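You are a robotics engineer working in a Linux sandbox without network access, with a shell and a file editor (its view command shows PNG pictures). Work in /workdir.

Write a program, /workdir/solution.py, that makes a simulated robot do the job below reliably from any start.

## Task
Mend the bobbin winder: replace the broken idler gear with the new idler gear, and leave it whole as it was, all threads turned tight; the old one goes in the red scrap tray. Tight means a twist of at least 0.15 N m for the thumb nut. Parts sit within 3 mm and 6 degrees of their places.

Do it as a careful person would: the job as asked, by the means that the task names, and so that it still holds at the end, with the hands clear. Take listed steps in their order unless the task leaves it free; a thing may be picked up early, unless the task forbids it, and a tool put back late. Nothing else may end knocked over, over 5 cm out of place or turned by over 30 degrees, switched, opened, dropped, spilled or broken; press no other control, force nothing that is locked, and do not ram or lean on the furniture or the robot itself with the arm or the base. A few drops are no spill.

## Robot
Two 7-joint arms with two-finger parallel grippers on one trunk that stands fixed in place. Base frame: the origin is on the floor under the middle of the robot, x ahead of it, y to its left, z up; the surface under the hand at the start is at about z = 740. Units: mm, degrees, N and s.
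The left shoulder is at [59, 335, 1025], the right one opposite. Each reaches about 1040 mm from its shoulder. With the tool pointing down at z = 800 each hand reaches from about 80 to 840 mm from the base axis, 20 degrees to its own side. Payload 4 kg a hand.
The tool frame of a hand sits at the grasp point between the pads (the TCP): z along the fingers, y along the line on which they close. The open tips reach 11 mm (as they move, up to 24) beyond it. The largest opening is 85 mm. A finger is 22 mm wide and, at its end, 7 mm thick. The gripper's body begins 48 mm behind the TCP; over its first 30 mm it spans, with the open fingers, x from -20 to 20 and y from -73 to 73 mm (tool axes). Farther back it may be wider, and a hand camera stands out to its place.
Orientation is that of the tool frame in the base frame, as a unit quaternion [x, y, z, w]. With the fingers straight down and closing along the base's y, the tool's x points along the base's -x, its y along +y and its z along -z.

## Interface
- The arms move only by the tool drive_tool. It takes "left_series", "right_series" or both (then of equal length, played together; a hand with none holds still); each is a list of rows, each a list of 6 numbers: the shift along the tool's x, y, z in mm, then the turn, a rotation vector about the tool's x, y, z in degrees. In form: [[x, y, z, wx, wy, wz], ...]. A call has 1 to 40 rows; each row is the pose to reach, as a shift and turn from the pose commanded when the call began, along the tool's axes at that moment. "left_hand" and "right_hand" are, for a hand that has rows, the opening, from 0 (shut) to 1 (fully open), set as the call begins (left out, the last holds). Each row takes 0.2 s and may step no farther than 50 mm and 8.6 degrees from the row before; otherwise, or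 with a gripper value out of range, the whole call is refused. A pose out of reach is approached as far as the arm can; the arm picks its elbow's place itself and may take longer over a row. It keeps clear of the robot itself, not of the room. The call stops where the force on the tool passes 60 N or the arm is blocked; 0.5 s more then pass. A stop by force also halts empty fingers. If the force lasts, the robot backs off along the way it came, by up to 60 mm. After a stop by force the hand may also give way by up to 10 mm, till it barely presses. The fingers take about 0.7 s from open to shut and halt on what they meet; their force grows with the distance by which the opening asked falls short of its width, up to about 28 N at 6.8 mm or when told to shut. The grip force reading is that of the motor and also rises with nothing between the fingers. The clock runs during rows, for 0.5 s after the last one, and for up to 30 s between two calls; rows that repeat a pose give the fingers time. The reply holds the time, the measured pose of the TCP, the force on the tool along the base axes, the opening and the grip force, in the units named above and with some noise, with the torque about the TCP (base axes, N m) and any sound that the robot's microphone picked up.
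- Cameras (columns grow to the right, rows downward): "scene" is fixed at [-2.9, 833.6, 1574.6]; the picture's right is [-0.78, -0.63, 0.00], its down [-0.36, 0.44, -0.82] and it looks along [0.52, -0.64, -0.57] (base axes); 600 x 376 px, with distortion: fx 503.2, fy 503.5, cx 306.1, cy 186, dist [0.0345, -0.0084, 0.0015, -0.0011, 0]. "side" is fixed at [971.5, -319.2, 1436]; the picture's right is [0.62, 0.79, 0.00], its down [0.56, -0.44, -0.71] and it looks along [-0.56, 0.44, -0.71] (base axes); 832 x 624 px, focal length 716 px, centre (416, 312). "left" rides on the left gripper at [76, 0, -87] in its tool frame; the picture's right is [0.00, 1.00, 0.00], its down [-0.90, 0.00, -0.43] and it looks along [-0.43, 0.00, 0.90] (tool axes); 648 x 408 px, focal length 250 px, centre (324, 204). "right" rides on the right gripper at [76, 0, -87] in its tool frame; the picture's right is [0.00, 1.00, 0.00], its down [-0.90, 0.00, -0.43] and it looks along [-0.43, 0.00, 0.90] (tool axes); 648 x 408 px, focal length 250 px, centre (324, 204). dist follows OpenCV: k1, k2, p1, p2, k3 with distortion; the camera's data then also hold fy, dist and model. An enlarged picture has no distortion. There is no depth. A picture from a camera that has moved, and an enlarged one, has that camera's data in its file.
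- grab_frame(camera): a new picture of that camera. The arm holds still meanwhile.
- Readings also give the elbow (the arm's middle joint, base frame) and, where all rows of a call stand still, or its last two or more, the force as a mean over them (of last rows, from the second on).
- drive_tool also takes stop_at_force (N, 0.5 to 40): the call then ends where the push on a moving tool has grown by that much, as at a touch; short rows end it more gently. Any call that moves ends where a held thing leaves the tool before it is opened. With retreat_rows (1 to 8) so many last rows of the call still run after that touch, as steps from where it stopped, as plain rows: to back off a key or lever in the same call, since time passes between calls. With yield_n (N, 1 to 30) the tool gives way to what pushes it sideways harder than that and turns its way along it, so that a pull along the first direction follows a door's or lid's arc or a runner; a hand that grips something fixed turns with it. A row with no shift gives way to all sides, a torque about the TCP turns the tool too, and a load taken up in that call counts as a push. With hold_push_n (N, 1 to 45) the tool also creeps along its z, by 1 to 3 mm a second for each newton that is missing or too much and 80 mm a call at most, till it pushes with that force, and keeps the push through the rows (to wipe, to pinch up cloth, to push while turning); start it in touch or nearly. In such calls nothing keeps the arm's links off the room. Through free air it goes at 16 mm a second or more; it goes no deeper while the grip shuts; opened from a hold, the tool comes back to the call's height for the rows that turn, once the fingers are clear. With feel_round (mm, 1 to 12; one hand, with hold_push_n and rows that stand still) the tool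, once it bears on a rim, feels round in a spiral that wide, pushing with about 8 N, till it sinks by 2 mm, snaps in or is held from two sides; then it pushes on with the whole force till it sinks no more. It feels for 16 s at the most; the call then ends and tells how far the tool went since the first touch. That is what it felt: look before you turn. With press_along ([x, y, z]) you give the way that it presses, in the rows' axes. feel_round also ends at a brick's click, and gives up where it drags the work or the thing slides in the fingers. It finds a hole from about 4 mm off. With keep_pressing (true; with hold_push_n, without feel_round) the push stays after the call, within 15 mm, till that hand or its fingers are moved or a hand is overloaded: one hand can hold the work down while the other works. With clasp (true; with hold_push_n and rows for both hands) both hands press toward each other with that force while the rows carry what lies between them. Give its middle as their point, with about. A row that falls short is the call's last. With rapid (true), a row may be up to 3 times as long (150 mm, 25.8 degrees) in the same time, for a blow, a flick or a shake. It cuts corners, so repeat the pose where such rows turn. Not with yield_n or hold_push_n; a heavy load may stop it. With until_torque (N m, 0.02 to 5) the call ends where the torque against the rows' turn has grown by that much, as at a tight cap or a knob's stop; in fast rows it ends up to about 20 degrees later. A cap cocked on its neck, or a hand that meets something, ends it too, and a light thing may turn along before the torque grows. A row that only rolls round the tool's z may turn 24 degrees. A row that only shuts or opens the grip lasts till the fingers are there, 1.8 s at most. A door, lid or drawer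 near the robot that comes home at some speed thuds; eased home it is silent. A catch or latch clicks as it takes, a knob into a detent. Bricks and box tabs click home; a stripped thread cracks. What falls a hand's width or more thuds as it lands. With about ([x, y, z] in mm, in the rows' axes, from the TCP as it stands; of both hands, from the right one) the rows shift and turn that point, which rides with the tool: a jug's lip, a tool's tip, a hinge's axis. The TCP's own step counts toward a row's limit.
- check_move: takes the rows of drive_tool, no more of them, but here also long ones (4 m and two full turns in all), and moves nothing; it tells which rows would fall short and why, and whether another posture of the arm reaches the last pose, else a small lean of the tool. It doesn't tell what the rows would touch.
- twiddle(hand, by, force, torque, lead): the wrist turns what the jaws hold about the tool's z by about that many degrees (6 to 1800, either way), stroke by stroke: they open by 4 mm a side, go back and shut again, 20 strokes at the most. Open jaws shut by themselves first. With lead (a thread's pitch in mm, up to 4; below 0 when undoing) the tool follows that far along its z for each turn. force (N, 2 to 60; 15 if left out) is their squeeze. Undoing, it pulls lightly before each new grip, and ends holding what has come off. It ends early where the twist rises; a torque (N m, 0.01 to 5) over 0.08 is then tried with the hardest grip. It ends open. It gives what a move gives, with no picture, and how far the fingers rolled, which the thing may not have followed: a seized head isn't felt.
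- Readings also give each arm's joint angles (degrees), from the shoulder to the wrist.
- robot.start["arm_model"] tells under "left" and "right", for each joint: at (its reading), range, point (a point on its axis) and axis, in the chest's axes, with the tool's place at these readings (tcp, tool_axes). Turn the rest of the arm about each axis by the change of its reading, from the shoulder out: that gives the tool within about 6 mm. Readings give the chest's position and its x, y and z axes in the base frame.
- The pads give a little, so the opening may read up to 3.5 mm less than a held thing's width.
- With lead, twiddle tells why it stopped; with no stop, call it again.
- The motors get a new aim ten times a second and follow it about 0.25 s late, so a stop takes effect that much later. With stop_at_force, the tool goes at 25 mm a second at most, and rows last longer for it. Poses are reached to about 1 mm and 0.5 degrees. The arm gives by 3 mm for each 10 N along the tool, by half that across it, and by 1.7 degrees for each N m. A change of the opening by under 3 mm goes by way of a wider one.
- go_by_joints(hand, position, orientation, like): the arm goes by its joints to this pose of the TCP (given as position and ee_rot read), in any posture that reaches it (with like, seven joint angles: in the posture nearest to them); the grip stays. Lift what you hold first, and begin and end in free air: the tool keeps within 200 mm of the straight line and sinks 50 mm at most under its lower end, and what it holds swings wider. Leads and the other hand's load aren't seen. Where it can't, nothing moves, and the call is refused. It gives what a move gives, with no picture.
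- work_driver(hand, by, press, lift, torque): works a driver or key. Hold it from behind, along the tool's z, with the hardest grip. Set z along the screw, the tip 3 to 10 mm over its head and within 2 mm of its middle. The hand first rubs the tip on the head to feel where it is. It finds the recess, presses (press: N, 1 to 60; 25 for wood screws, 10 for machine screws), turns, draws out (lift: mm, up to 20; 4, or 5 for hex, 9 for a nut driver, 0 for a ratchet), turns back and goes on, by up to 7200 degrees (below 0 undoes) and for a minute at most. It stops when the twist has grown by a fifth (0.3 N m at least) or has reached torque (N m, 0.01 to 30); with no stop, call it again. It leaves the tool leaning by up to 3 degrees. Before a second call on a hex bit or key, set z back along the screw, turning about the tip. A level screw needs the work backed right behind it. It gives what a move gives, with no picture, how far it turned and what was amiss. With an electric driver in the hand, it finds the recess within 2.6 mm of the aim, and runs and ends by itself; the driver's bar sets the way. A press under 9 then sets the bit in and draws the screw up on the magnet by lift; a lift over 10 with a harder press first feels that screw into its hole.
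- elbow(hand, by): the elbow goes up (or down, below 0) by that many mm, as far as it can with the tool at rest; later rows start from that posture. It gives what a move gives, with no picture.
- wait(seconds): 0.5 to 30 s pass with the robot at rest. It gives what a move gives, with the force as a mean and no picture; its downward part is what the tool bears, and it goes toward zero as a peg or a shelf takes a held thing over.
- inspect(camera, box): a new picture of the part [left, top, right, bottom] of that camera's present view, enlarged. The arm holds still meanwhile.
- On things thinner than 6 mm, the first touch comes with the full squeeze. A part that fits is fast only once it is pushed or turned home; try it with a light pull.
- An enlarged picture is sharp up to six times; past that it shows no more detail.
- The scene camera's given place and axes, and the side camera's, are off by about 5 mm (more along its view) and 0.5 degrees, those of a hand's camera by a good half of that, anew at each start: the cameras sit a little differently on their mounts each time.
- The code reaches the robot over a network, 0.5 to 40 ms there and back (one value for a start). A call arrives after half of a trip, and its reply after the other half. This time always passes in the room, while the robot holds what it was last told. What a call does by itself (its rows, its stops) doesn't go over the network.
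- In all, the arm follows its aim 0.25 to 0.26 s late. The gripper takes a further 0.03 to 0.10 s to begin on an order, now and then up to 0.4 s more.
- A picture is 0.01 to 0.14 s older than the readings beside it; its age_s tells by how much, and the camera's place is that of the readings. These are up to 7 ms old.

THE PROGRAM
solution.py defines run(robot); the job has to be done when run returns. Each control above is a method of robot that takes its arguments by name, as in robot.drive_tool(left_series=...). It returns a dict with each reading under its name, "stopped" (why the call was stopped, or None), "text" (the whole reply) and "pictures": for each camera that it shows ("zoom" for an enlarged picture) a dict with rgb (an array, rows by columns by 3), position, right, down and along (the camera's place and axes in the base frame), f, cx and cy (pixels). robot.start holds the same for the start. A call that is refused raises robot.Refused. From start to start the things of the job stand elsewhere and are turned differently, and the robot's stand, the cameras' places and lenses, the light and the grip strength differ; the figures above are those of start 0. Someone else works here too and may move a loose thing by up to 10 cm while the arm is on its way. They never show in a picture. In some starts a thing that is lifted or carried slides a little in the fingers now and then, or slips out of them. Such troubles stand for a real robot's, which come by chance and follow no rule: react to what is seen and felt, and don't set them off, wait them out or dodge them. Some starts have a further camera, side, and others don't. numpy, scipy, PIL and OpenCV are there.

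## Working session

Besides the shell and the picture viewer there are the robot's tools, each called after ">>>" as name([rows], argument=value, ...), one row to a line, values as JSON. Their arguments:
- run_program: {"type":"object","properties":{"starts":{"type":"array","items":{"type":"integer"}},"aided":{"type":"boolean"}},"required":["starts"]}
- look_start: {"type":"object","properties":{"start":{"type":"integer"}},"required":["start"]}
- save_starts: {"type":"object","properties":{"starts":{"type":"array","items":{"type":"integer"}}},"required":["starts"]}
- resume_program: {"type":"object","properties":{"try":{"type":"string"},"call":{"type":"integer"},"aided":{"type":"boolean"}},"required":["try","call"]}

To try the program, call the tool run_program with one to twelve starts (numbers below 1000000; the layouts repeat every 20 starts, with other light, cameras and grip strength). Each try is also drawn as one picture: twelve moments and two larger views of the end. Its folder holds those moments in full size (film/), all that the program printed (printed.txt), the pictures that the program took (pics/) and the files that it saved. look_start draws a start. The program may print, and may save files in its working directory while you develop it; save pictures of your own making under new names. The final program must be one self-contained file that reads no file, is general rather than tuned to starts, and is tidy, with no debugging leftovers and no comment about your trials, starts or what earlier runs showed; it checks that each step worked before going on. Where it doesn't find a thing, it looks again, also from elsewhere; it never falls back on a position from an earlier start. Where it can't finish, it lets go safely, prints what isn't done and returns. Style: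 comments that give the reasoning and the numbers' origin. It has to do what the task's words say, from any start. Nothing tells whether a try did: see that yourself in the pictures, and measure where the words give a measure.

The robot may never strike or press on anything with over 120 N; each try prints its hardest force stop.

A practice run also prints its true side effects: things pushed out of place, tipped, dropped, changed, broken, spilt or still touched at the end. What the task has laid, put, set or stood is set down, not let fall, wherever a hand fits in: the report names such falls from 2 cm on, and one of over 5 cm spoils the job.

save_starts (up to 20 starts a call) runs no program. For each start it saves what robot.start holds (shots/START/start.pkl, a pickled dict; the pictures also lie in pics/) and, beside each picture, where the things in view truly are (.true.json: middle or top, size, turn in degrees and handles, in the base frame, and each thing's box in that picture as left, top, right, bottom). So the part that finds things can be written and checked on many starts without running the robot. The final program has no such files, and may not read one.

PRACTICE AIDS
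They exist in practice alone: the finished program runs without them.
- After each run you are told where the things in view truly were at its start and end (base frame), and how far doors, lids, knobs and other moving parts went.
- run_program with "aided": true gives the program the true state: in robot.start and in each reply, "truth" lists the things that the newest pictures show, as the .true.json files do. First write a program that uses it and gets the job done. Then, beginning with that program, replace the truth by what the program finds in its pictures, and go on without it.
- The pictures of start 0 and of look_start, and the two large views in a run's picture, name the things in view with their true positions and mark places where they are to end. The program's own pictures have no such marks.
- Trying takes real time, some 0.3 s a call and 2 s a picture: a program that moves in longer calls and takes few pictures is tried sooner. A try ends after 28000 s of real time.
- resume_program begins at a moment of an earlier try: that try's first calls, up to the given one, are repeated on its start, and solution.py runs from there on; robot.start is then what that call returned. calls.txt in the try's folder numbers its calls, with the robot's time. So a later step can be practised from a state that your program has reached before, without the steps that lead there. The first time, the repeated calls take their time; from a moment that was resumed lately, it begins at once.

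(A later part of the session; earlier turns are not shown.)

```bash
cd /workdir && sed -n 1,400p src/e_job.py
```

```text
# ---------------------------------------------------------------- the job

# From 370 mm over the table the camera sees all that the arm can reach. The joint angles are
# the elbow-up posture there, and the right arm waits beside its shoulder, out of the way.
OVERVIEW, OVERVIEW_JOINTS = downward((400, 130, 1110), 0), (3, 14, -37, 82, 9, 87, 140)
RIGHT_REST, RIGHT_JOINTS = downward((330, -420, 1130), -90), (-17, 10, 0, 92, 0, 80, 100)
LOOKOUTS = [OVERVIEW, downward((400, 130, 1110), 180), downward((400, 380, 1080), 90), downward((440, -60, 1050), 90)]
# From this far back a part lies in the middle of the picture, clear of the fingers.
BACK = 45.
# A nut rides on its thread's start 6 mm over its seat: six turns of 1 mm pitch, or 24 strokes.
# In a stroke of 90 degrees the open fingers keep 8 mm from the spindle, which stands 32 mm from a stud.
THREAD, STROKE, STROKES = 6., 90., 24
# Well over the 0.15 N m that the task asks for, and under the 0.28 at which a weak grip slips on a nut.
TIGHT = .23
# A touch. The loose winder starts to slide at 5 N, so guarded moves stop short of that.
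TOUCH = 3.


class Job:
    """The steps of the repair. One that goes wrong raises Trouble and is tried again from what is then seen."""

    def __init__(self, robot):
        self.arm, self.right = Arm(robot, 'left'), Arm(robot, 'right')
        self.camera = Camera(robot, self.arm)
        self.bench = Bench(self.arm, self.camera)
        self.front = None
        # Poses that the hand has failed to get to in the present step, and is not to try again.
        self.failed = []

    def steps(self):
        bench = self.bench
        first, second = bench.nuts
        return [('find the things', self.survey),
                ('take off the crank', lambda: self.transfer(bench.crank, self.put_aside)),
                ('take off the first nut', lambda: self.transfer(first, self.put_aside)),
                ('take off the second nut', lambda: self.transfer(second, self.put_aside)),
                ('take off the bridge plate', lambda: self.transfer(bench.plate, self.put_aside)),
                ('put the broken gear in the tray', lambda: self.transfer(bench.old, self.scrap)),
                ('fit the new gear', lambda: self.transfer(bench.new, self.mount)),
                ('put the bridge plate back', lambda: self.transfer(bench.plate, self.mount)),
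                ('put the first nut back', lambda: self.transfer(first, self.mount)),
                ('turn the first nut tight', lambda: self.persist(first, self.tighten, 4)),
                ('put the second nut back', lambda: self.transfer(second, self.mount)),
                ('turn the second nut tight', lambda: self.persist(second, self.tighten, 4)),
                ('put the crank back', lambda: self.transfer(bench.crank, self.mount))]

    def persist(self, part, attempt, tries):
        """Repeat an attempt with a part till it goes through, each time from wherever the part then is."""
        arm = self.arm
        self.failed.clear()
        for _ in range(tries):
            try:
                return attempt(part)
            except Trouble as trouble:
                print(f'{trouble}; going on from there')
                DEV.note('TROUBLE', trouble); DEV.truth(part.name.split()[-1])  #DEV
                if not self.held:
                    back = arm.aim @ shift(z=-25)
                    arm.follow([back, shift(z=35) @ back], step=15, pause=3, opening=arm.opening + GAP)
                    # What lies askew rolls or topples at a touch.
                    part.astray |= part.awkward
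                if not self.held or isinstance(trouble, Short):
                    self.relax()
        raise Stuck(f'the {part.name} is still not right after {tries} attempts')

    def transfer(self, part, deliver):
        """Bring a part to its place. One that has fallen askew is first laid down the right way up."""
        def attempt(part):
            if self.held is not part:
                self.take(part)
            (self.put_aside if part.awkward else deliver)(part)
        self.persist(part, attempt, 14)

    # ---- getting about

    @property
    def held(self):
        return next((thing for thing in self.bench.things if thing.carrier is self.arm), None)

    def load(self, opening):
        """Points on the hand and on what it holds, in tool axes."""
        points = [hand_points(opening)]
        if self.held:
            points.append(apply(self.held.local, self.held.shape.skin))
        return np.vstack(points)

    @staticmethod
    def clearance(pose, points, heights):
        points = apply(pose, points)
        return (points[:, 2] - heights[tuple(cells_of(points).T)]).min()

    def travel(self, goal, opening=None):
        """Go to a pose over all that is in the way; a part is carried low and gently."""
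        arm, start = self.arm, self.arm.aim
        margin = self.held.sag if self.held else 20
        pace = dict(step=25, swing=8) if self.held else dict(step=45, swing=20, rapid=True)
        way = [start, *arm.between(start, goal, pace['step'], pace['swing'])]
        heights, points = self.bench.heights(margin), self.load(max(arm.opening, opening or 0))
        least = np.array([pose[2, 3] + margin - self.clearance(pose, points, heights) for pose in way])
        # The arm lags and cuts corners, so it rises a row early and sinks a row late.
        least = maximum_filter1d(least, 3)
        way = [shift(z=max(0, z - pose[2, 3])) @ pose for pose, z in zip(way, least)] + [goal]
        way = [pose for last, pose in zip([start, *way], way) if not np.allclose(last, pose, atol=1e-3)]
        DEV.note('  travel', DEV.pose(goal), len(way), 'top', max(p[2, 3] for p in way + [goal]))  #DEV
        # Two still rows let the arm come to rest.
        stopped = arm.follow([*way, goal, goal], opening=opening, **pace)
        self.check_grip()
        if stopped or apart(arm.pose, goal) > 8:
            self.failed += [goal, goal @ shift(z=BACK)]
            raise Short(f'the hand fell short of its goal ({stopped})')

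    def relax(self):
        """Go back to the easy posture; slanted moves may flip the wrist or swing the elbow round."""
        arm = self.arm
        with suppress(Trouble):
            self.travel(downward(OVERVIEW[:3, 3], arm.yaw(arm.pose)))
        # Going by the joints, the tool may sink 50 mm and its load swing wide.
        if arm.pose[2, 3] > self.bench.table + 250:
            arm.unwind(OVERVIEW, OVERVIEW_JOINTS)

    def check_grip(self):
        part = self.held
        # Nothing that the fingers hold is thinner than the plate's 8 mm.
        if part and self.arm.opening < 5:
            part.put(part.pose)
            part.astray = True
            raise Trouble(f'the {part.name} has left the fingers')

    def choose(self, options, points, margins, *but):
        """The cheapest of some (cost, tool pose) in reach, with the widest of the margins round points on the tool."""
        arm = self.arm
        options = [pose for _, pose in sorted(options, key=lambda option: option[0] + 3 * arm.cramp(option[1]))
                   if arm.reaches(pose) and arm.reaches(pose @ shift(z=-BACK))]
        for margin in margins:
            heights = self.bench.heights(margin, *but)
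            for pose in options:
                if self.clearance(pose, points, heights) < -.5 or any(alike(pose, bad, 50, 10) for bad in self.failed):
                    continue
                if arm.manages(pose):
                    DEV.note('   chose', DEV.pose(pose), 'margin', margin)  #DEV
                    return pose
                self.failed.append(pose)
        return None

    def swing(self, pose):
        """A small cost for turning the hand to a pose and for nearing the last joint's stop."""
        yaw = self.arm.yaw(pose)
        return .05 * abs(yaw - self.arm.yaw(self.arm.pose)) + .03 * abs(yaw - self.arm.easy_yaw(pose[:3, 3]))

    # ---- finding things

    def survey(self):
        """Find the things, measure the table's height and the camera's mount, and find them better."""
        arm, bench = self.arm, self.bench
        self.right.unwind(RIGHT_REST, RIGHT_JOINTS)
        arm.unwind(OVERVIEW, OVERVIEW_JOINTS)
        self.camera.balance()
        # Shut fingers hide the leaflet's middle, open ones its corners.
        views = []
        for opening in (0, FULL_OPENING):
            arm.set_fingers(opening)
            views.append(self.camera.look())
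        bench.map_leaflet(views)
        self.scan(views[-1], bench.bed, bench.tray, bench.dish, bench.new)
        self.touch_table()
        self.calibrate()
        bench.map_leaflet(views)
        self.travel(OVERVIEW, FULL_OPENING)
        self.scan(self.camera.look(), bench.tray, bench.dish, bench.new)

    def scan(self, view, *things):
        bench = self.bench
        missing = [thing for thing in things if not bench.spot(thing, view)]
        for thing in missing:
            self.find(thing)
        # The floor has the table's colour, so nothing is laid nearer than something already stands.
        self.front = min(apply(thing.pose, thing.shape.points)[:, 0].min() for thing in bench.known())
        DEV.note('survey', [(t.name, DEV.pose(t.pose)) for t in (bench.bed, bench.tray, bench.dish, bench.new)], 'front', self.front); DEV.truth('bed', 'tray', 'dish', 'idler')  #DEV

    def places_near(self, here):
        """Places on the table round a point, with a cost that grows with the distance."""
        return [(.2 * norm(place - here), place) for place in grid(span(240, 20), span(240, 20)) + here
                if place[0] > self.front + 25]

    def touch_table(self):
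        """Feel the table's height with the shut fingertips, on a bare spot near the winder."""
        arm, bench = self.arm, self.bench
        level = bench.table + fingertips(0)
        spots = [(cost, (*place, level)) for cost, place in self.places_near(bench.bed.pose[:2, 3])]
        pose = self.choose([(cost, downward(spot, arm.easy_yaw(spot) - 100)) for cost, spot in spots],
                           hand_points(0), (30, 20))
        if pose is None:
            return
        self.travel(shift(z=20) @ pose, 0)
        if not arm.rise(-40, step=2, stop_at_force=TOUCH):
            raise Stuck("the table isn't felt at its height")
        bench.table = arm.pose[2, 3] - fingertips(0)
        DEV.note('table', bench.table)  #DEV
        for thing in (bench.bed, bench.tray, bench.dish, bench.new):
            thing.put(rested(thing.pose, thing.shape, bench.table))

    def find(self, thing):
        """Search for a thing that stands upright, first from high over where the hand is and then from elsewhere."""
        here = self.arm.aim
        for lookout in (shift(z=max(0, self.bench.table + 250 - here[2, 3])) @ here, *LOOKOUTS):
            if self.arm.reaches(lookout):
                self.travel(lookout)
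                if self.bench.spot(thing, self.camera.look()):
                    return
        raise Trouble(f"the {thing.name} isn't to be seen")

    def circle(self, place, backs, look):
        """Pictures of a place with the open hand turned three ways, from the first distance that will do."""
        arm, views = self.arm, []
        axis = np.cross(arm.outward(place), (0, 0, 1))
        for side in (-110, 0, 110):
            options = [(abs(lean) + rank, shift(*place) @ turn(*axis * lean)
                        @ downward((0, 0, 0), arm.easy_yaw(place) + side + more) @ shift(-10, 0, -back))
                       for lean in (0, 15, -15, 30) for rank, back in enumerate(backs) for more in (0, -20, 20)]
            pose = self.choose(options, hand_points(FULL_OPENING), (20,))
            if pose is not None:
                try:
                    self.travel(pose, FULL_OPENING)
                    views.append(look())
                except Short:
                    self.relax()
        return views if len(views) > 1 else []

    def hunt(self, part):
        """Search for a part that may have fallen and lie any way up: where it was last, then round about."""
        bench = self.bench
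        part.astray = True
        # The winder stands loose, so it may have been shifted too.
        self.travel(OVERVIEW)
        self.find(bench.bed)
        last = part.pose[:2, 3]
        size = part.shape.radius + norm(part.shape.middle - part.mark[0]) + 10
        for away in ((0, 0), (0, 200), (0, -200), (-160, 0), (200, 0)):
            near = np.r_[last + away, bench.table + 30]
            wide = self.circle(near, (130, 160, 100), self.camera.look)
            places = bench.marks(part, wide, near) if wide else []
            DEV.marks(bench, part, wide, near, places)  #DEV
            for place in places[:3]:
                box = grid(*[(-size, size)] * 3) + place
                close = self.circle(place, (90, 110, 130), lambda: self.camera.look(box))
                if close and bench.tumbled(part, close, place):
                    return
        raise Stuck(f'the {part.name} is nowhere to be seen')

    def calibrate(self):
        """Measure how the camera sits on the hand, from views of the bed with the hand turned three ways."""
        bench, bed = self.bench, self.bench.bed
        # The plate's top edge lies 32 mm over the bed's, which tells the camera's tilt from its shift.
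        rough = bench.laden(bed)
        fine = Shape(rough.solids, [(apply(bench.plate.seat, PLATE.rims[0][0]), 1)])
        for _ in range(3):
            middle = apply(bed.pose, (0, 0, BED_TOP))
            views = self.circle(middle, (120, 150, 180), lambda: bench.look_at(BED, bed.pose, 12))
            if views:
                # The mount is off by some 3 mm and 0.3 degrees, says the robot's description.
                # The teal edge can't be mistaken for another, so it is fitted first, from far off.
                pose, _ = refine(views, rough, bed.pose, RESTING, bench.others(bed),
                                 mount=(4, 4, 4, 0, 0, 0), reaches=(16, 12, 8, 5, 3, 2))
                # Seen square on, the bed fills the picture, and its length tells the camera's distance best.
                with suppress(Short):
                    self.travel(self.grip_on_bed(bench.crank) @ shift(z=-BACK))
                    views.append(bench.look_at(BED, pose, 10))
                pose, share = refine(views, fine, pose, RESTING, bench.others(bed),
                                     mount=(3, 3, 3, .3, .3, .3), reaches=(2, 1.5, 1, .6, .4))
                DEV.note('calibrated', len(views), DEV.pose(pose), 'share', share, 'mount', as_row(self.camera.error))  #DEV
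                if share > bed.sure:
                    bed.put(pose)
                    return
            self.camera.error = np.eye(4)
            self.travel(OVERVIEW)
            self.find(bed)
        raise Stuck("the camera's mount can't be measured")

    def sight(self, thing):
        """Make sure where a thing is. False if it has moved, so that the hand has to come to it anew."""
        believed = thing.pose
        if self.bench.check(thing):
            return apart(thing.pose, believed) < 5
        self.find(thing)
        return False

    # ---- taking parts

    def on_pin(self, part):
        if part.carrier is not self.bench.bed:
            return False
        off = inv(part.seat) @ part.local
        return (norm(off[:2, 3]) < 2.5 and off[2, 3] < 15 and angle_between(off[2, :3], (0, 0, 1)) < 10
                and (part.round or abs(heading(off)) < 10))

    def grip_on_bed(self, part):
        """The tool's pose for a part on its pin. A nut is met where it will be once it is free."""
        bench = self.bench
        seat = bench.bed.pose @ part.seat @ shift(z=THREAD if part in bench.nuts else 0)
        place = apply(seat, (0, 0, part.tips + fingertips(part.width)))
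        return downward(place, heading(bench.bed.pose if part.round else seat) + part.yaw)

    def grip_on_table(self, part):
        """The tool's pose for a loose part and the part's width there; the usual grip if that can be had."""
        def pick(grips, width, margins):
            options = [(cost + self.swing(part.pose @ grip), part.pose @ grip) for cost, grip in grips]
            return self.choose(options, hand_points(width + GAP), margins, part)

        pose = pick(part.usual_grips(), part.width, (10, 4, 2)) if part.off_rest(part.pose) < 1 else None
        part.awkward = pose is None
        if not part.awkward:
            return pose, part.width
        grips = [(pick(part.other_grips(part.pose, middle, width), width, (8, 3)), width)
                 for middle, width in part.handles]
        grips = [(pose, width) for pose, width in grips if pose is not None]
        DEV.note('   other grips', [(w, DEV.pose(p), as_row(inv(part.pose) @ p).round().tolist(), round(part.landings(inv(part.pose) @ p, w + GAP).min())) for p, w in grips], 'failed', len(self.failed))  #DEV
        if not grips:
            raise Stuck(f'the {part.name} lies where the fingers have no room')
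        return min(grips, key=lambda grip: part.landings(inv(part.pose) @ grip[0], grip[1] + GAP).min())

    def approach(self, part):
        """Bring the open hand over a part and measure where it is; returns the grip's pose and width."""
        bench = self.bench
        if part.astray and norm((part.pose - bench.bed.pose @ part.seat)[:2, 3]) < 10:
            # Lost from over its pin, it has most likely dropped back on that.
            part.put(bench.bed.pose @ part.seat, bench.bed)
        for _ in range(5):
            if part.astray:
                self.hunt(part)
            if self.on_pin(part):
                self.travel(self.grip_on_bed(part) @ shift(z=-BACK), part.open)
                if self.sight(bench.bed):
                    if bench.height_on_pin(part) is not None:
                        self.note_seat(part)
                        return self.grip_on_bed(part), part.width
                    part.astray = True
            else:
                (aim, width), believed = self.grip_on_table(part), part.pose
                self.travel(aim @ shift(z=-BACK), width + GAP)
                # What lies askew may not show from here, but it has just been measured from three sides.
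                if not bench.check(part) and not part.awkward:
                    part.astray = not bench.spot(part, self.camera.look())
                elif apart(part.pose, believed) < 7:
                    change = shift(*(part.pose - believed)[:3, 3]) if part.round else part.pose @ inv(believed)
                    return change @ aim, width
        raise Trouble(f"the {part.name} doesn't stay where it is seen")

    def note_seat(self, part):
        """The crank is to go back turned as it was at first, and the new gear's teeth where the old were."""
        bench = self.bench
        if part in (bench.crank, bench.old) and not part.taken:
            part.seat = moved_to(part.local, part.seat[:3, 3])
            bench.new.seat = bench.old.seat
        part.taken, part.awkward = True, False

    def reach_for(self, grip):
        """Put the open fingers round a part, stopping if they meet anything."""
        arm = self.arm
        if not arm.follow([grip @ shift(z=-30), grip], step=5, stop_at_force=2 * TOUCH):
            arm.settle(grip)
        elif apart(arm.pose, grip) < 3.5:
            # That is deep enough; the tips have met what the part lies on.
            arm.rise(1.5)
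        else:
            self.failed.append(grip)
            raise Trouble('the fingers met something on their way down')

    def take(self, part):
        bench, arm = self.bench, self.arm
        (grip, width), mounted = self.approach(part), self.on_pin(part)
        DEV.note('  take', part.name, DEV.pose(part.pose), 'awkward' * part.awkward); DEV.truth(part.name.split()[-1], 'bed')  #DEV
        if mounted and part in bench.nuts:
            self.undo(part)
        else:
            self.reach_for(grip)
        arm.set_fingers(0)
        DEV.note('  gripped', arm.opening, arm.read('grasp_force'), arm.read('contact_force'))  #DEV
        # The pads give, so the opening may read 3.5 mm less than the part's width.
        if not -5 < arm.opening - width < 4:
            self.failed.append(grip)
            raise Trouble(f'the fingers missed the {part.name}')
        part.put(part.pose, arm)
        if not part.awkward:
            # The pads push the part to the middle between them.
            part.local[1, 3] = 0
        bench.measure_grip(part)
        self.lift(part, mounted)

    def lift(self, part, mounted):
        """Lift a part clear of all round it, gently in case it is caught."""
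        arm, bed = self.arm, self.bench.bed.pose
        beside = not mounted and self.bench.support(part.pose[:2, 3], part)[0] is self.bench.bed
        clear = shift(z=max(5, 12 - self.clearance(part.pose, part.shape.skin, self.bench.heights(4)))) @ arm.aim
        if mounted and part is self.bench.crank:
            # It is snapped on. Pulled slowly, it comes off and leaves the winder standing.
            arm.rise(8, step=1)
        for _ in range(4):
            stopped = arm.follow([clear], step=3, stop_at_force=2 * TOUCH)
```

```bash
cd /workdir && sed -n 400,700p src/e_job.py; cat src/c_arm.py; cat dev/ed.py; cat dev/build.py
```

```text
            stopped = arm.follow([clear], step=3, stop_at_force=2 * TOUCH)
            self.check_grip()
            if not stopped:
                return
            if beside:
                # Only the plate and the gears overhang, so it is drawn away from their row.
                aside = shift(*bed[:3, 1] * math.copysign(12, apply(inv(bed), arm.pose[:3, 3])[1]))
                arm.follow([shift(z=-1) @ aside @ arm.aim], step=3, stop_at_force=TOUCH)
                clear = aside @ clear
        self.let_go(part, part.pose, None)
        part.astray = True
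        raise Trouble(f"the {part.name} doesn't come free")

    # ---- the nuts' threads

    def roll(self, angle, press=0., **options):
        """Shut the fingers, then roll about the tool's axis; above 0 is clockwise from above."""
        return self.arm.drive([[0, 0, press, 0, 0, angle * k / 4] for k in range(5)], 0, **options)

    def reach_for_nut(self, nut, way):
        """Put the fingers round a nut where a stroke begins: midway through it they close across the row of pins."""
        place = self.grip_on_bed(nut)[:3, 3]
        easy = self.arm.easy_yaw(place)
        start = downward(place, easy + wrap(heading(self.bench.bed.pose) - easy, 180) + way * STROKE / 2)
        self.travel(start @ shift(z=-BACK))
        self.reach_for(start)
        return start

    def go_back(self, nut, start):
        """Open the fingers and roll back to where a stroke begins."""
        self.arm.follow([start], swing=23, pause=1, opening=nut.open, rapid=True)

    def undo(self, nut):
        """Unscrew a nut till a light pull lifts it. The hand keeps its height while the nut rises."""
        arm, bed = self.arm, self.bench.bed
        start = self.reach_for_nut(nut, -1)
        # The pads lose a little of each stroke, so the first pull is tried two strokes late.
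        for stroke in range(1, 2 * STROKES):
            self.roll(-STROKE)
            DEV.note('   undo', stroke, arm.read('position'), arm.read('contact_force'), arm.opening)  #DEV
            if arm.opening < nut.width - 5:
                raise Trouble('the fingers missed the nut')
            if stroke > STROKES and stroke % 4 == 2:
                level = arm.pose[2, 3]
                if not arm.rise(4, step=1, stop_at_force=TOUCH + 1):
                    nut.put(bed.pose @ nut.seat @ shift(z=THREAD + arm.pose[2, 3] - level), bed)
                    nut.strokes = 0
                    return
            self.go_back(nut, start)
        raise Stuck("a thumb nut doesn't come off its stud")

    def snug(self):
        """Turn a nut on in small steps, for one stroke at the most. True once it is tight.

        A moving wrist feels its own jerks too, so only the twist that lasts at rest is counted.
        """
        arm, twists = self.arm, []
        arm.set_fingers(0)
        for _ in range(round(STROKE / 4)):
            arm.drive([[0, 0, 0, 0, 0, 4]] * 2)
            twists.append(arm.read('wrist_torque')[2])
            DEV.note('   snug', heading(arm.pose), twists[-1], arm.opening, arm.read('contact_force')); DEV.truth('nut', 'bed')  #DEV
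            # One reading scatters by 0.02 N m, so three are averaged.
            if sum(twists[-3:]) / 3 > TIGHT:
                print(f'A thumb nut holds a twist of {max(twists[-3:]):.2f} N m.')
                return True
        return False

    def tighten(self, nut):
        """Screw a nut down till the wrist feels it tight and it is seen on the plate."""
        arm = self.arm
        view = self.approach(nut)[0] @ shift(z=-BACK)
        if not self.on_pin(nut):
            self.transfer(nut, self.mount)
            raise Trouble('a thumb nut had to be put on again')
        start = self.reach_for_nut(nut, 1)
        met = tight = False
        for _ in range(STROKES + 6):
            nut.strokes += 1
            if met or nut.strokes > STROKES:
                met, tight = False, self.snug()
            else:
                # The nut sinks by 0.25 mm a stroke; a little more keeps it on its thread.
                met = self.roll(STROKE, .6, until_torque=1.2 * TIGHT)
                DEV.note('   screw', nut.strokes, arm.read('position'), arm.read('contact_force'), arm.read('wrist_torque'), arm.opening)  #DEV
            if tight:
                break
            self.go_back(nut, start)
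        arm.rise(BACK, pause=3, opening=nut.open)
        DEV.note('   confirm', tight); DEV.truth('nut', 'bed')  #DEV
        self.travel(view)
        if not tight or not self.seen_down(nut):
            raise Trouble("a thumb nut isn't tight yet")

    # ---- putting parts down

    def lower(self, goal, force=TOUCH):
        """Go straight down till the part touches; returns how far over the goal that was."""
        self.arm.follow([shift(z=-8) @ goal], step=2, stop_at_force=force)
        self.check_grip()
        DEV.note('   lowered', (self.arm.pose - goal)[:3, 3])  #DEV
        return self.arm.pose[2, 3] - goal[2, 3]

    def let_go(self, part, pose, carrier):
        self.arm.follow([self.arm.aim @ shift(z=-BACK)] * 2, step=15, pause=3, opening=self.arm.opening + GAP)
        part.put(pose, carrier)

    def set_down(self, part, goal, carrier=None):
        """Set a part down with the tool at the goal, and see where it has come to lie."""
        floor = apply(goal @ part.local, part.shape.points)[:, 2].min() if carrier else self.bench.table
        self.travel(shift(z=part.sag) @ goal)
        if not part.awkward and self.bench.has_slid(part):
            raise Trouble(f'the {part.name} has slid in the fingers')
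        self.lower(goal)
        self.let_go(part, rested(part.levelled(part.pose), part.shape, floor), carrier)
        if part.awkward:
            raise Trouble(f'the {part.name} was laid down for a better grip')
        if not self.bench.check(part) and not self.bench.spot(part, self.camera.look()):
            part.astray = True
            raise Trouble(f"the {part.name} doesn't lie where it was set down")
        DEV.note('  set down', part.name, DEV.pose(part.pose)); DEV.truth(part.name.split()[-1])  #DEV

    def laid(self, pose, then):
        """An option for laying a part down with the tool at a pose; its cost looks to the next grip's pose too."""
        arm = self.arm
        easy = (arm.reaches(then) and arm.reaches(then @ shift(z=-BACK)) and not arm.cramp(then)
                and abs(arm.yaw(then) - arm.easy_yaw(then[:3, 3])) < 130)
        # The hand leans best to its sides; toward or from the shoulder its wrist may have to flip.
        radial = sum(abs(way[:3, 2] @ arm.outward(way[:3, 3])) for way in (pose, then) if slant(way) > 35)
        return self.swing(pose) + 100 * (not easy) + 30 * radial, pose

    def put_aside(self, part):
        if part is self.bench.plate:
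            self.lay_on_dish(part)
        else:
            self.park(part)

    def park(self, part):
        """Lay a part on the nearest bit of table with room to spare, as near upright as the grip allows."""
        grip, opening, options = inv(part.local), self.arm.opening + GAP, []
        points = self.load(opening)
        lie = part.lies[part.landings(grip, opening).argmin()]
        lie = shift(z=self.bench.table - apply(lie @ grip, points)[:, 2].min()) @ lie
        # An upright round part can be taken again from any side; else the next grip needs room too.
        anyhow = part.round and part.off_rest(lie) < RIGHTS_ITSELF
        then, width = (lie @ grip, part.width) if anyhow else part.next_grip(lie)
        step = inv(lie @ grip) @ then
        for angle in range(0, 360, 30):
            turned = turn(z=heading(self.arm.pose) - heading(lie @ grip) + angle) @ lie @ grip
            for far, place in self.places_near(part.pose[:2, 3]):
                cost, pose = self.laid(shift(*place) @ turned, shift(*place) @ turned @ step)
                options.append((far + cost, pose))
        later = apply(step, hand_points(width + GAP))
        later = later[apply(lie @ grip, later)[:, 2] > self.bench.table]
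        pose = self.choose(options, np.vstack([points, later]), (24, 12))
        if pose is None:
            raise Stuck(f'there is no room to lay the {part.name} down')
        DEV.note('   park', 'off rest', part.off_rest(lie), 'slant', slant(pose), 'failed', len(self.failed))  #DEV
        self.set_down(part, pose)

    def over(self, holder, part, plan):
        """Carry a part over a tray and make sure that is still there; returns the pose planned."""
        for _ in range(5):
            pose = plan()
            if pose is None:
                return None
            self.travel(shift(z=part.sag + 10) @ pose)
            believed = holder.pose
            if self.sight(holder):
                return shift(*(holder.pose - believed)[:3, 3]) @ pose
        raise Trouble(f"the {holder.name} doesn't stay where it is seen")

    def lay_on_dish(self, plate):
        """Lay the plate across the dish's rim, where the fingers can get a deep grip on it again."""
        dish = self.bench.dish

        def plan():
            lies = [dish.pose @ shift(z=TRAY_RIM) @ turn(z=yaw) for yaw in range(0, 360, 15)]
            options = [self.laid(lie @ inv(plate.local), lie @ plate.usual_grip(plate.yaw)) for lie in lies]
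            return self.choose(options, self.load(plate.open), (24, 14, 8), dish)
        pose = self.over(dish, plate, plan)
        if pose is None:
            self.park(plate)
        else:
            self.set_down(plate, pose, dish)

    def scrap(self, gear):
        """Set the broken gear down in the tray, leaning the hand outward if that is far off."""
        tray = self.bench.tray

        def plan():
            axis, options = np.cross(self.arm.outward(tray.pose[:3, 3]), (0, 0, 1)), []
            # The tray's floor is 100 by 80 and the gear 45 across.
            for x, y, yaw, lean in grid((-18, 0, 18), (-9, 0, 9), range(0, 360, 30), range(0, 31, 6)):
                lying = moved_to(turn(*axis * lean) @ turn(z=yaw), apply(tray.pose, (x, y, 0)))
                pose = rested(lying, GEAR, self.bench.table + TRAY_FLOOR) @ inv(gear.local)
                options.append((3 * lean + .5 * math.hypot(x, y) + self.swing(pose), pose))
            return self.choose(options, self.load(gear.open), (10, 4), tray)
        pose = self.over(tray, gear, plan)
        if pose is None:
            raise Stuck('the red tray is out of reach')
        self.set_down(gear, pose, tray)
        if gear.carrier is not tray:
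            raise Trouble('the broken gear lies beside the tray')

    def seated(self, part):
        """The tool's pose that brings the held part to its seat, or a nut to its thread's start."""
        bench = self.bench
        seat = bench.bed.pose @ part.seat @ shift(z=THREAD if part in bench.nuts else 0)
        if part.round:
            spare = wrap(heading(bench.bed.pose) + part.yaw - heading(seat @ inv(part.local)))
            seat = seat @ turn(z=part.period * round(spare / part.period))
        return seat @ inv(part.local)

    def mount(self, part):
        """Slide a part onto its pin, and see that it has gone all the way down."""
        arm, bench = self.arm, self.bench
        rest = part.seat[2, 3] + (THREAD if part in bench.nuts else 0)
        for attempt in range(5):
            # The spindle, the highest pin, ends at 72.
            self.travel(shift(z=72 + part.sag - rest) @ self.seated(part))
            if not self.sight(bench.bed):
                continue
            # A slid part sits less firmly, so it is gripped anew; if that doesn't help, it goes on as measured.
            if bench.has_slid(part) and part.regrips < 3 or attempt == 3:
                part.regrips += 1
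                self.put_aside(part)
                raise Trouble(f'the {part.name} needs a new grip')
            goal = self.seated(part)
            above = shift(z=part.pin + 2.5 - rest) @ goal
            arm.follow([above], step=5, stop_at_force=TOUCH)
            arm.settle(above)
            DEV.truth(part.name.split()[-1], 'bed')  #DEV
            short = self.lower(goal)
            if short > 2:
                # A firmer push lets the pin's chamfer draw in what is up to 1 mm off.
                short = self.lower(goal, 3 * TOUCH)
            if short > 2:
                arm.drive([np.zeros(6)] * 2, hold_push_n=8, feel_round=4)
                DEV.note('   felt', (arm.pose - goal)[:3, 3], arm.reply['text'][-200:].split('\n')[-1])  #DEV
                self.check_grip()
                short = arm.pose[2, 3] - goal[2, 3]
            if -5 < short < 2:
                break
            if attempt == 1:
                self.find(bench.bed)
        else:
            raise Trouble(f"the {part.name} doesn't go onto its pin")
        if part is bench.crank:
            arm.rise(-5, step=1, stop_at_force=8)
        self.let_go(part, goal @ part.local, bench.bed)
        if not self.seen_down(part, rest - part.seat[2, 3]):
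            raise Trouble(f"the {part.name} isn't seen on its seat")

    def seen_down(self, part, rest=0.):
        """Whether a part is seen on its pin, no higher than it should be. Such heights are good to 2 mm."""
        height = self.bench.height_on_pin(part) if self.bench.check(self.bench.bed) else None
        DEV.note('  mounted', part.name, height, DEV.pose(part.local)); DEV.truth(part.name.split()[-1], 'bed')  #DEV
        return height is not None and height < rest + 2.6

    def withdraw(self):
        """Set down what the hand still holds, and leave the hand clear of everything."""
        arm = self.arm
        if self.held:
            with suppress(Trouble, Stuck):
                self.park(self.held)
        if self.held:
            arm.rise(-150, step=3, stop_at_force=TOUCH)
        arm.rise(max(0, self.bench.table + 220 - arm.pose[2, 3]), pause=3, opening=arm.opening + GAP)


def run(robot):
    robot = DEV.wrap(robot)  #DEV
    job = Job(robot)
    steps = job.steps()
    try:
        while steps:
            DEV.note('STEP', steps[0][0])  #DEV
            steps[0][1]()
            steps.pop(0)
        print('The bobbin winder is mended.')
    except Exception as why:
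        # Whatever has ended the job, the hand still has to let go and get clear.
        print(f'Stopped: {why}. Not done: ' + ', '.join(name for name, _ in steps) + '.')
        import traceback; DEV.note('STOPPED', traceback.format_exc())  #DEV
    job.withdraw()
    DEV.note('END'); DEV.close()  #DEV


# ---------------------------------------------------------------- moving

class Arm:
    """One arm. Rows count from the pose last commanded, so that is kept track of as the aim."""

    def __init__(self, robot, side):
        self.robot, self.side, self.reply = robot, side, robot.start
        joint = np.array(robot.start['arm_model'][side]['point'][1])
        self.shoulder = np.array(robot.start['chest position']) + joint @ np.array(robot.start['chest axes'])
        self.offset = np.zeros(3)
        self.aim = self.pose

    def read(self, name):
        return np.array(self.reply[f'{self.side}_{name}'], float)

    @property
    def opening(self):
        return float(np.clip(self.read('opening'), 0, FULL_OPENING))

    @property
    def pose(self):
        pose = shift(*self.read('position') + self.offset)
        pose[:3, :3] = Rotation.from_quat(self.read('ee_rot')).as_matrix()
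        return pose

    def believe(self, pose):
        """Tie the readings to the tool's place in the newest picture; they differ by some 0.3 mm."""
        change = (pose - self.pose)[:3, 3]
        self.offset, self.aim = self.offset + change, shift(*change) @ self.aim

    def trust(self, share):
        """Move the aim by a share toward the measured pose, so that a lasting error is made up for."""
        self.aim = self.aim @ as_pose(share * as_row(inv(self.aim) @ self.pose))

    def easy_yaw(self, place):
        """The yaw at which the last joint is in the middle of its range, elbow up."""
        x, y = (place - self.shoulder)[:2]
        return 172 + 1.15 * math.degrees(math.atan2(y, x))

    def yaw(self, pose):
        """A pose's yaw, counted so that turning to it never crosses the last joint's stop."""
        easy = self.easy_yaw(pose[:3, 3])
        return easy + wrap(heading(pose) - easy)

    def outward(self, place):
        """The level direction from the shoulder to a place."""
        way = (place - self.shoulder) * (1, 1, 0)
        return way / norm(way)

    def stretch(self, pose):
        """How far the wrist, 310 behind the TCP, is from the shoulder. The links of 421 and 314 span 243 to 735."""
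        return norm(apply(pose, (0, 0, -310)) - self.shoulder)

    def reaches(self, pose):
        return 260 < self.stretch(pose) < 708 and abs(self.yaw(pose) - self.easy_yaw(pose[:3, 3])) < 155

    def cramp(self, pose):
        """By how much a pose folds the arm more than leaves every joint room."""
        return max(0, 290 - self.stretch(pose))

    def manages(self, goal):
        """Whether the arm can go to a pose; the robot is asked if a joint may run to its end."""
        if slant(goal) < 35 and not self.cramp(goal):
            return True
        back = inv(self.aim)
        rows = [as_row(back @ pose).tolist() for pose in self.between(self.aim, goal, 100, 20)]
        return 'fall short' not in self.robot.check_move(**{f'{self.side}_series': rows})['text']

    def between(self, start, end, step, swing):
        """Poses from start (left out) to end, at most step mm and swing degrees apart."""
        yaw = self.yaw(end) - self.yaw(start)
        rest = as_row(inv(start) @ turn(z=-yaw) @ end)[3:]
        count = math.ceil(max(apart(start, end) / step, (abs(yaw) + norm(rest)) / swing, 1))
        return [moved_to(turn(z=yaw * t) @ start @ turn(*rest * t), start[:3, 3] * (1 - t) + end[:3, 3] * t)
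                for t in np.arange(1, count + 1) / count]

    def drive(self, rows, opening=None, **options):
        """One call of drive_tool; returns why it stopped, or None."""
        rows = np.asarray(rows, float)
        options[f'{self.side}_series'] = rows.tolist()
        if opening is not None:
            options[f'{self.side}_hand'] = min(opening / FULL_OPENING, 1.)
        self.reply = self.robot.drive_tool(**options)
        self.aim = self.aim @ as_pose(rows[-1])
        DEV.err(self)  #DEV
        # A stop or a push leaves the commanded pose where the tool got to.
        reset = self.reply['stopped'] or 'hold_push_n' in options or apart(self.aim, self.pose) > 8
        self.trust(1 if reset else .25)
        return self.reply['stopped']

    def follow(self, poses, step=40., swing=8., pause=0, **options):
        """Go through the poses, after that many still rows; returns why it stopped, or None."""
        way = [self.aim] * pause
        for start, end in zip([self.aim, *poses], poses):
            way += self.between(start, end, step, swing)
        for first in range(0, len(way), 40):
            back = inv(self.aim)
            stopped = self.drive([as_row(back @ pose) for pose in way[first:first + 40]], **options)
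            if stopped:
                return stopped
        return None

    def rise(self, height, **options):
        """Go straight up, or down if below 0; returns why it stopped, or None."""
        return self.follow([shift(z=height) @ self.aim], **options)

    def settle(self, goal):
        """Nudge the tool onto a pose. The joints move in steps, which leave it about 1 mm off."""
        for _ in range(3):
            if norm(as_row(inv(self.pose) @ goal)[:2]) < .55:
                break
            self.trust(.5)
            self.follow([goal])
        DEV.note('   settled', _, as_row(inv(self.pose) @ goal))  #DEV

    def set_fingers(self, opening):
        self.drive([np.zeros(6)] * 2, opening)

    def unwind(self, goal, joints):
        """Go to a pose high in free air in a known posture, whatever posture the arm is in."""
        try:
            self.reply = self.robot.go_by_joints(
                hand=self.side, position=goal[:3, 3].tolist(), like=list(joints),
                orientation=Rotation.from_matrix(goal[:3, :3]).as_quat().tolist())
            self.aim = self.pose
        except self.robot.Refused:
            DEV.note('go_by_joints refused')  #DEV
            self.follow([moved_to(self.aim, goal[:3, 3])])
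        DEV.note('unwound', self.side, self.read('position'), self.read('joint angles'))  #DEV
def sub(path, old, new):
    path='/workdir/src/'+{'a':'a_shapes','b':'b_vision','c':'c_arm','d':'d_bench','e':'e_job','z':'z_dev'}[path]+'.py'
    s=open(path).read(); assert s.count(old)==1, (path, old, s.count(old))
    open(path,'w').write(s.replace(old,new))
def between(path, start, end, new):
    path='/workdir/src/'+{'a':'a_shapes','b':'b_vision','c':'c_arm','d':'d_bench','e':'e_job','z':'z_dev'}[path]+'.py'
    s=open(path).read(); a=s.index(start); b=s.index(end,a) if end else len(s)
    open(path,'w').write(s[:a]+new+s[b:])
import sys, glob
final = len(sys.argv) > 1 and sys.argv[1] == 'final'
src = ''.join(open(f).read() for f in sorted(glob.glob('/workdir/src/[a-e]_*.py')))
if final:
    src = ''.join(l for l in src.splitlines(True) if not l.rstrip().endswith('#DEV'))
    assert 'DEV' not in src
    open('/workdir/solution.py', 'w').write(src)
else:
    src += open('/workdir/src/z_dev.py').read()
    open('/workdir/dev/sol.py', 'w').write(src)
    if len(sys.argv) > 1 and sys.argv[1] != 'dev': src += open(sys.argv[1]).read()
    open('/workdir/solution.py', 'w').write(src)
print(len(src.splitlines()), 'lines')
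```

```bash
cd /workdir && cat src/a_shapes.py; cat dev/x12.py
```

```text
"""Mend the bobbin winder: swap its broken idler gear for the new one.

The crank, both thumb nuts and the bridge plate come off and are laid aside,
the broken gear goes in the red tray, the new one on its pin, and the rest goes
back on in reverse order. The left arm does all the work and its hand camera
all the measuring: the known outline of a thing is fitted to the edges in a
picture. Each step is checked by sight or feel before the next begins.

Units are mm, degrees, N and N m. A pose is a 4 x 4 matrix in the base frame.
"""
import math
from contextlib import suppress
from functools import cached_property, lru_cache

import cv2
import numpy as np
from numpy.linalg import inv, norm
from scipy.ndimage import gaussian_filter, maximum_filter, maximum_filter1d
from scipy.spatial import ConvexHull
from scipy.spatial.transform import Rotation


class Trouble(Exception):
    """A step went wrong in a way that another attempt may put right."""


class Short(Trouble):
    """The arm didn't get to where it was sent."""


class Stuck(Exception):
    """The job can't be finished."""


# ---------------------------------------------------------------- poses

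def shift(x=0., y=0., z=0.):
    pose = np.eye(4)
    pose[:3, 3] = x, y, z
    return pose


def turn(x=0., y=0., z=0.):
    """The pose of a rotation vector in degrees."""
    pose = np.eye(4)
    pose[:3, :3] = Rotation.from_rotvec([x, y, z], degrees=True).as_matrix()
    return pose


def as_row(pose):
    """Shift and rotation vector of a pose: a row for drive_tool."""
    return np.r_[pose[:3, 3], Rotation.from_matrix(pose[:3, :3]).as_rotvec(degrees=True)]


def as_pose(row):
    return shift(*row[:3]) @ turn(*row[3:])


def apply(pose, points):
    return np.asarray(points, float) @ pose[:3, :3].T + pose[:3, 3]


def moved_to(pose, place):
    return shift(*(np.asarray(place) - pose[:3, 3])) @ pose


def wrap(angle, period=360.):
    return (angle + period / 2) % period - period / 2


def heading(pose):
    """Turn about the vertical, read off the y axis, which a lean leaves alone."""
    return math.degrees(math.atan2(-pose[0, 1], pose[1, 1]))


def angle_between(a, b):
    """The angle between unit vectors; a may be a list of them."""
    return np.degrees(np.arccos(np.clip(np.dot(a, b), -1, 1)))


def slant(tool):
    """How far the fingers are from pointing straight down."""
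    return angle_between(tool[:3, 2], (0, 0, -1))


def apart(a, b):
    return norm(a[:3, 3] - b[:3, 3])


def alike(a, b, distance, angle):
    """Whether two poses differ by less than a distance and an angle."""
    return apart(a, b) < distance and np.vdot(a[:3, :3], b[:3, :3]) > 1 + 2 * math.cos(math.radians(angle))


def downward(place, yaw, lean=0.):
    """A tool pose with the fingers down; a lean above 0 lifts the camera's side."""
    return shift(*place) @ turn(z=yaw) @ turn(y=180 + lean)


def grid(*sides):
    return np.stack(np.meshgrid(*sides, indexing='ij'), -1).reshape(-1, len(sides)).astype(float)


def span(reach, step):
    count = int(reach / step)
    return np.arange(-count, count + 1) * step


# ---------------------------------------------------------------- shapes

def ring(radius, z, x=0., y=0., corners=32):
    angle = np.arange(corners) * 2 * math.pi / corners
    return np.c_[x + radius * np.cos(angle), y + radius * np.sin(angle), np.full(corners, z)]


def lathe(profile, x=0., y=0., corners=32):
    """Corners of a round body, from its (radius, z) pairs."""
    return np.vstack([ring(radius, z, x, y, corners) for radius, z in profile])


def slab(half_x, half_y, profile):
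    """Corners of a box with round ends; the halves reach to the roundings' middles."""
    return np.vstack([lathe(profile, x, y, 12) for x, y in grid((-half_x, half_x), (-half_y, half_y))])


def teeth(z):
    """An idler's rim: 28 teeth of module 1.5, 2.9 wide at the root and 1.4 at the tip."""
    tooth = [[19.1, -1.45, z], [22.45, -.7, z], [22.45, .7, z], [19.1, 1.45, z]]
    return np.vstack([apply(turn(z=k * TOOTH), tooth) for k in range(28)])


class Solid:
    """A convex body. Its silhouette is looked for if it has a tint (see TINTS)."""

    def __init__(self, points, tint=None):
        hull = ConvexHull(points)
        self.points, self.tint = hull.points[hull.vertices], tint
        self.faces, self.normals = hull.points[hull.simplices], hull.equations[:, :3]
        self.planes = np.unique(hull.equations.round(4), axis=0)

    def showing(self, eye):
        """The corners of the silhouette. A glossy teal face loses its colour when seen at under 14 degrees."""
        if self.tint != 'teal':
            return self.points
        rays = eye - self.faces.mean(1)
        return self.faces[(rays * self.normals).sum(1) > math.sin(math.radians(14)) * norm(rays, axis=1)].reshape(-1, 3)

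    def outside(self, points):
        """How far each point lies outside each face."""
        return points @ self.planes[:, :3].T + self.planes[:, 3]

    def hides(self, eye, points, grown):
        """Which lines of sight pass through the body, grown by that many mm."""
        near, far = self.outside(points) - grown, self.outside(eye) - grown
        crossing = near / np.where(near == far, 1e-9, near - far)
        enter = np.where(near >= far, crossing, 0).max(1)
        leave = np.where(near < far, crossing, 1).min(1)
        return np.maximum(enter, 0) < np.minimum(leave, 1)


class Shape:
    """Solids, and sharp rims on their faces as (corners, 1 if facing up or -1 if down)."""

    def __init__(self, solids, rims=()):
        self.solids, self.rims = solids, rims
        self.points = np.vstack([solid.points for solid in solids] + [rim for rim, _ in rims])
        self.middle = (self.points.min(0) + self.points.max(0)) / 2
        self.radius = norm(self.points - self.middle, axis=1).max()

    @cached_property
    def skin(self):
        """Points some 5 mm apart all over the surface, to check clearances with."""
        points = [self.points]
        for solid in self.solids:
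            low, high = solid.points.min(0), solid.points.max(0)
            cells = grid(*(np.linspace(a, b, int((b - a) / 5) + 2) for a, b in zip(low, high)))
            depth = solid.outside(cells).max(1)
            points.append(cells[(depth < .1) & (depth > -4)])
        return np.vstack(points)


# The sizes are those of this make of winder, as measured on its parts. A part's
# origin is the middle of its underside. The bed's x runs along the row of gears
# from the drive gear to the spindle.
TOOTH = 360 / 28
STUDS, DRIVE, PIN, SPINDLE = (-77., 75.), -35., 13., 43.
BED_TOP, TRAY_FLOOR, TRAY_RIM = 22., 4., 16.
EDGE = [(4.6 * math.cos(a), 4.6 * math.sin(a)) for a in np.radians([0, 22.5, 45, 67.5, 85])]
BED = Shape(
    [Solid(slab(90.06, 43.12, [(r, z) for r, h in EDGE for z in (7.4 - h, 17.4 + h)]), 'teal')]
    + [Solid(lathe([(radius, 0), (radius, top)], x, corners=12)) for x, radius, top in (
        (STUDS[0], 7.5, 46), (STUDS[0], 3, 66), (STUDS[1], 7.5, 46), (STUDS[1], 3, 66),
        (DRIVE, 28.5, 32), (DRIVE, 11, 45), (DRIVE, 6, 56), (DRIVE, 4, 65), (PIN, 3, 39.5),
        (SPINDLE, 10.5, 32), (SPINDLE, 6, 45), (SPINDLE, 3, 72))])
TRAY = Shape([Solid(slab(43, 33, [(10, 0), (12, 14), (11, TRAY_RIM)]), 'any')])
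# A tray as it stands in the way: a floor of 100 by 80 with four walls round it.
HOLLOW = Shape([Solid(grid((-55, 55), (-45, 45), (0, TRAY_FLOOR)))]
               + [Solid(grid(x, y, (0, TRAY_RIM)) * (side, side, 1)) for side in (1, -1)
                  for x, y in (((-55, 55), (40, 45)), ((50, 55), (-45, 45)))])
GEAR = Shape(
    [Solid(lathe([(19.1, 0), (19.1, 10)])), Solid(lathe([(11, 10), (11, 21.2), (10.2, 22)]), 'any')],
    [(teeth(10), 1), (ring(3.45, 21.8), 1), (teeth(0), -1), (ring(3.45, .2), -1)])
# From afar, or before it is known how it is turned, the teeth blur into a ring.
ROUGH_GEAR = Shape([Solid(lathe([(21.5, 0), (21.5, 10)]), 'any'), GEAR.solids[1]],
                   [(ring(21.5, 10), 1), (ring(10.6, 21.6), 1), (ring(21.5, 0), -1)])
PLATE = Shape(
    [Solid(grid((-88, 88), (-13, 13), (0, 8)))],
    [(rim, facing) for z, facing in ((8, 1), (0, -1)) for rim in (
        np.array([[-88, -13, z], [88, -13, z], [88, 13, z], [-88, 13, z]], float),
        ring(3.7, z, -76), ring(6.75, z, -34), ring(3.8, z, 44), ring(3.7, z, 76))])
# Lying askew, it shows a side face, whose lower edge stands out more than its upper.
ROUGH_PLATE = Shape([Solid(PLATE.solids[0].points, 'any')], PLATE.rims)
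NUT = Shape([Solid(lathe([(10.9, 2.9), (11.9, 3.9), (11.9, 15), (10.9, 16)]), 'dark'),
             Solid(lathe([(7.75, 0), (7.75, 2.9)], corners=16))],
            [(ring(3.4, 16), 1), (ring(7.75, 0), -1), (ring(3.3, 0), -1)])
CRANK = Shape(
    [Solid(lathe([(10.2, 0), (11, .8), (11, 23.7), (10.2, 24.5)]), 'any'),
     Solid(grid((-5.8, 5.8), (-41.7, 0), (20, 23.5)), 'any'),
     Solid(lathe([(4.5, 23.5), (7.1, 29.5), (8.3, 42), (5, 47.2)], y=-36, corners=24), 'any')],
    [(ring(10.2, 24.5), 1), (ring(10.2, 0), -1), (ring(4.3, 0), -1)])

# The leaflet stands on its front edge and leans back on a prop: its width, and its side as (depth, height).
LEAFLET_WIDTH, LEAFLET_SIDE = 420, np.array([(0, 0), (171, 265), (193, 265), (193, 0)])

FULL_OPENING = 85.


def fingertips(opening):
    """How far the tips reach past the TCP: they swing on links of 57 mm, 24 at the most."""
    return 24 - 57.15 + math.sqrt(57.15 ** 2 - (opening / 2 - 6) ** 2)


@lru_cache(maxsize=None)
def hand_shape(opening):
    """The hand in tool axes: pads, fingers, links, then body, camera and wrist."""
    pad, tip = opening / 2, fingertips(opening)
    solids = []
    for side in (1, -1):
        solids += [Solid(points * [1, side, 1]) for points in (
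            grid((-11, 11), (pad, pad + 7.5), (tip - 38, tip)),
            np.vstack([grid((-8, 8), (pad + 7, pad + 14), (tip - 18,)),
                       grid((-13, 13), (pad, pad + 22), (tip - 48,))]),
            np.vstack([grid((-19, 19), (pad, pad + 27), (tip - 42,)),
                       grid((-20, 20), (8, min(73, pad + 50)), (-78,))]))]
    return Shape(solids + [Solid(grid((-20, 20), (-38, 38), (-78, -55))),
                           Solid(lathe([(38, -78), (50, -130), (55, -350)], corners=12))])


# The camera's housing, left out of the hand because it hides nothing from its own lens.
HOUSING = Shape([Solid(grid((50, 105), (-25, 25), (-130, -78)))])


def hand_points(opening):
    return np.vstack([hand_shape(round(opening)).skin, HOUSING.skin])


def run(robot):
    robot = DEV.wrap(robot); job = Job(robot); job.survey()
    b, arm = job.bench, job.arm
    rng = np.random.default_rng(int(abs(np.array(robot.start['pictures']['left']['rgb'], float).sum())) % 100000)
    pts = b.leaflet.points; foot = pts[pts[:, 2] < 750]; foot = foot[np.argsort(foot[:, 0])[:2]]
    if abs(foot[0, 1] - foot[1, 1]) < 300: foot = np.array([foot[0], [p for p in pts[np.argsort(pts[:, 0])] if p[2] < 750 and abs(p[1] - foot[0, 1]) > 300][0]])
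    foot = foot[np.argsort(foot[:, 1])]; along = (foot[1] - foot[0]) / norm(foot[1] - foot[0]); deep = np.array([along[1], -along[0], 0])
    spots = [foot[1] + 28 * along + 15 * deep, foot[1] + 45 * along + 60 * deep, foot[1] - 60 * along - 35 * deep, foot[1] - 160 * along - 35 * deep, foot[1] + 10 * along - 35 * deep]
    try:
        for part in (b.new, b.crank, b.nuts[0]):
            for k in rng.permutation(5)[:2]:
                spot = spots[k]
                DEV.note('STEP', 'move', part.name, k, spot)
                def deliver(part):
                    real = job.places_near
                    job.places_near = lambda here: [(3 * norm(d), spot[:2] + d) for d in grid(span(80, 10), span(80, 10))]
                    ch = job.choose
                    job.choose = lambda o, p, m, *but: ch(o, p, (6, 4), *but)
                    try: job.park(part)
                    finally: job.places_near, job.choose = real, ch
                job.transfer(part, deliver)
                true = part.pose
                for _ in range(50):
                    a = rng.uniform(2, 4.3); fake = shift(85 * math.cos(a), 85 * math.sin(a)) @ true
                    if job.clearance(fake, part.shape.skin, b.heights(26, part)) > -1: break
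                part.put(fake)
                job.travel(OVERVIEW)
                DEV.note('STEP', 'refind', part.name, DEV.pose(true), DEV.pose(fake))
                job.transfer(part, job.put_aside)
                print(part.name, k, 'ok')
    except Exception as why:
        import traceback; DEV.note('STOPPED', traceback.format_exc()); print('STOPPED', why)
    job.withdraw(); DEV.close()
```

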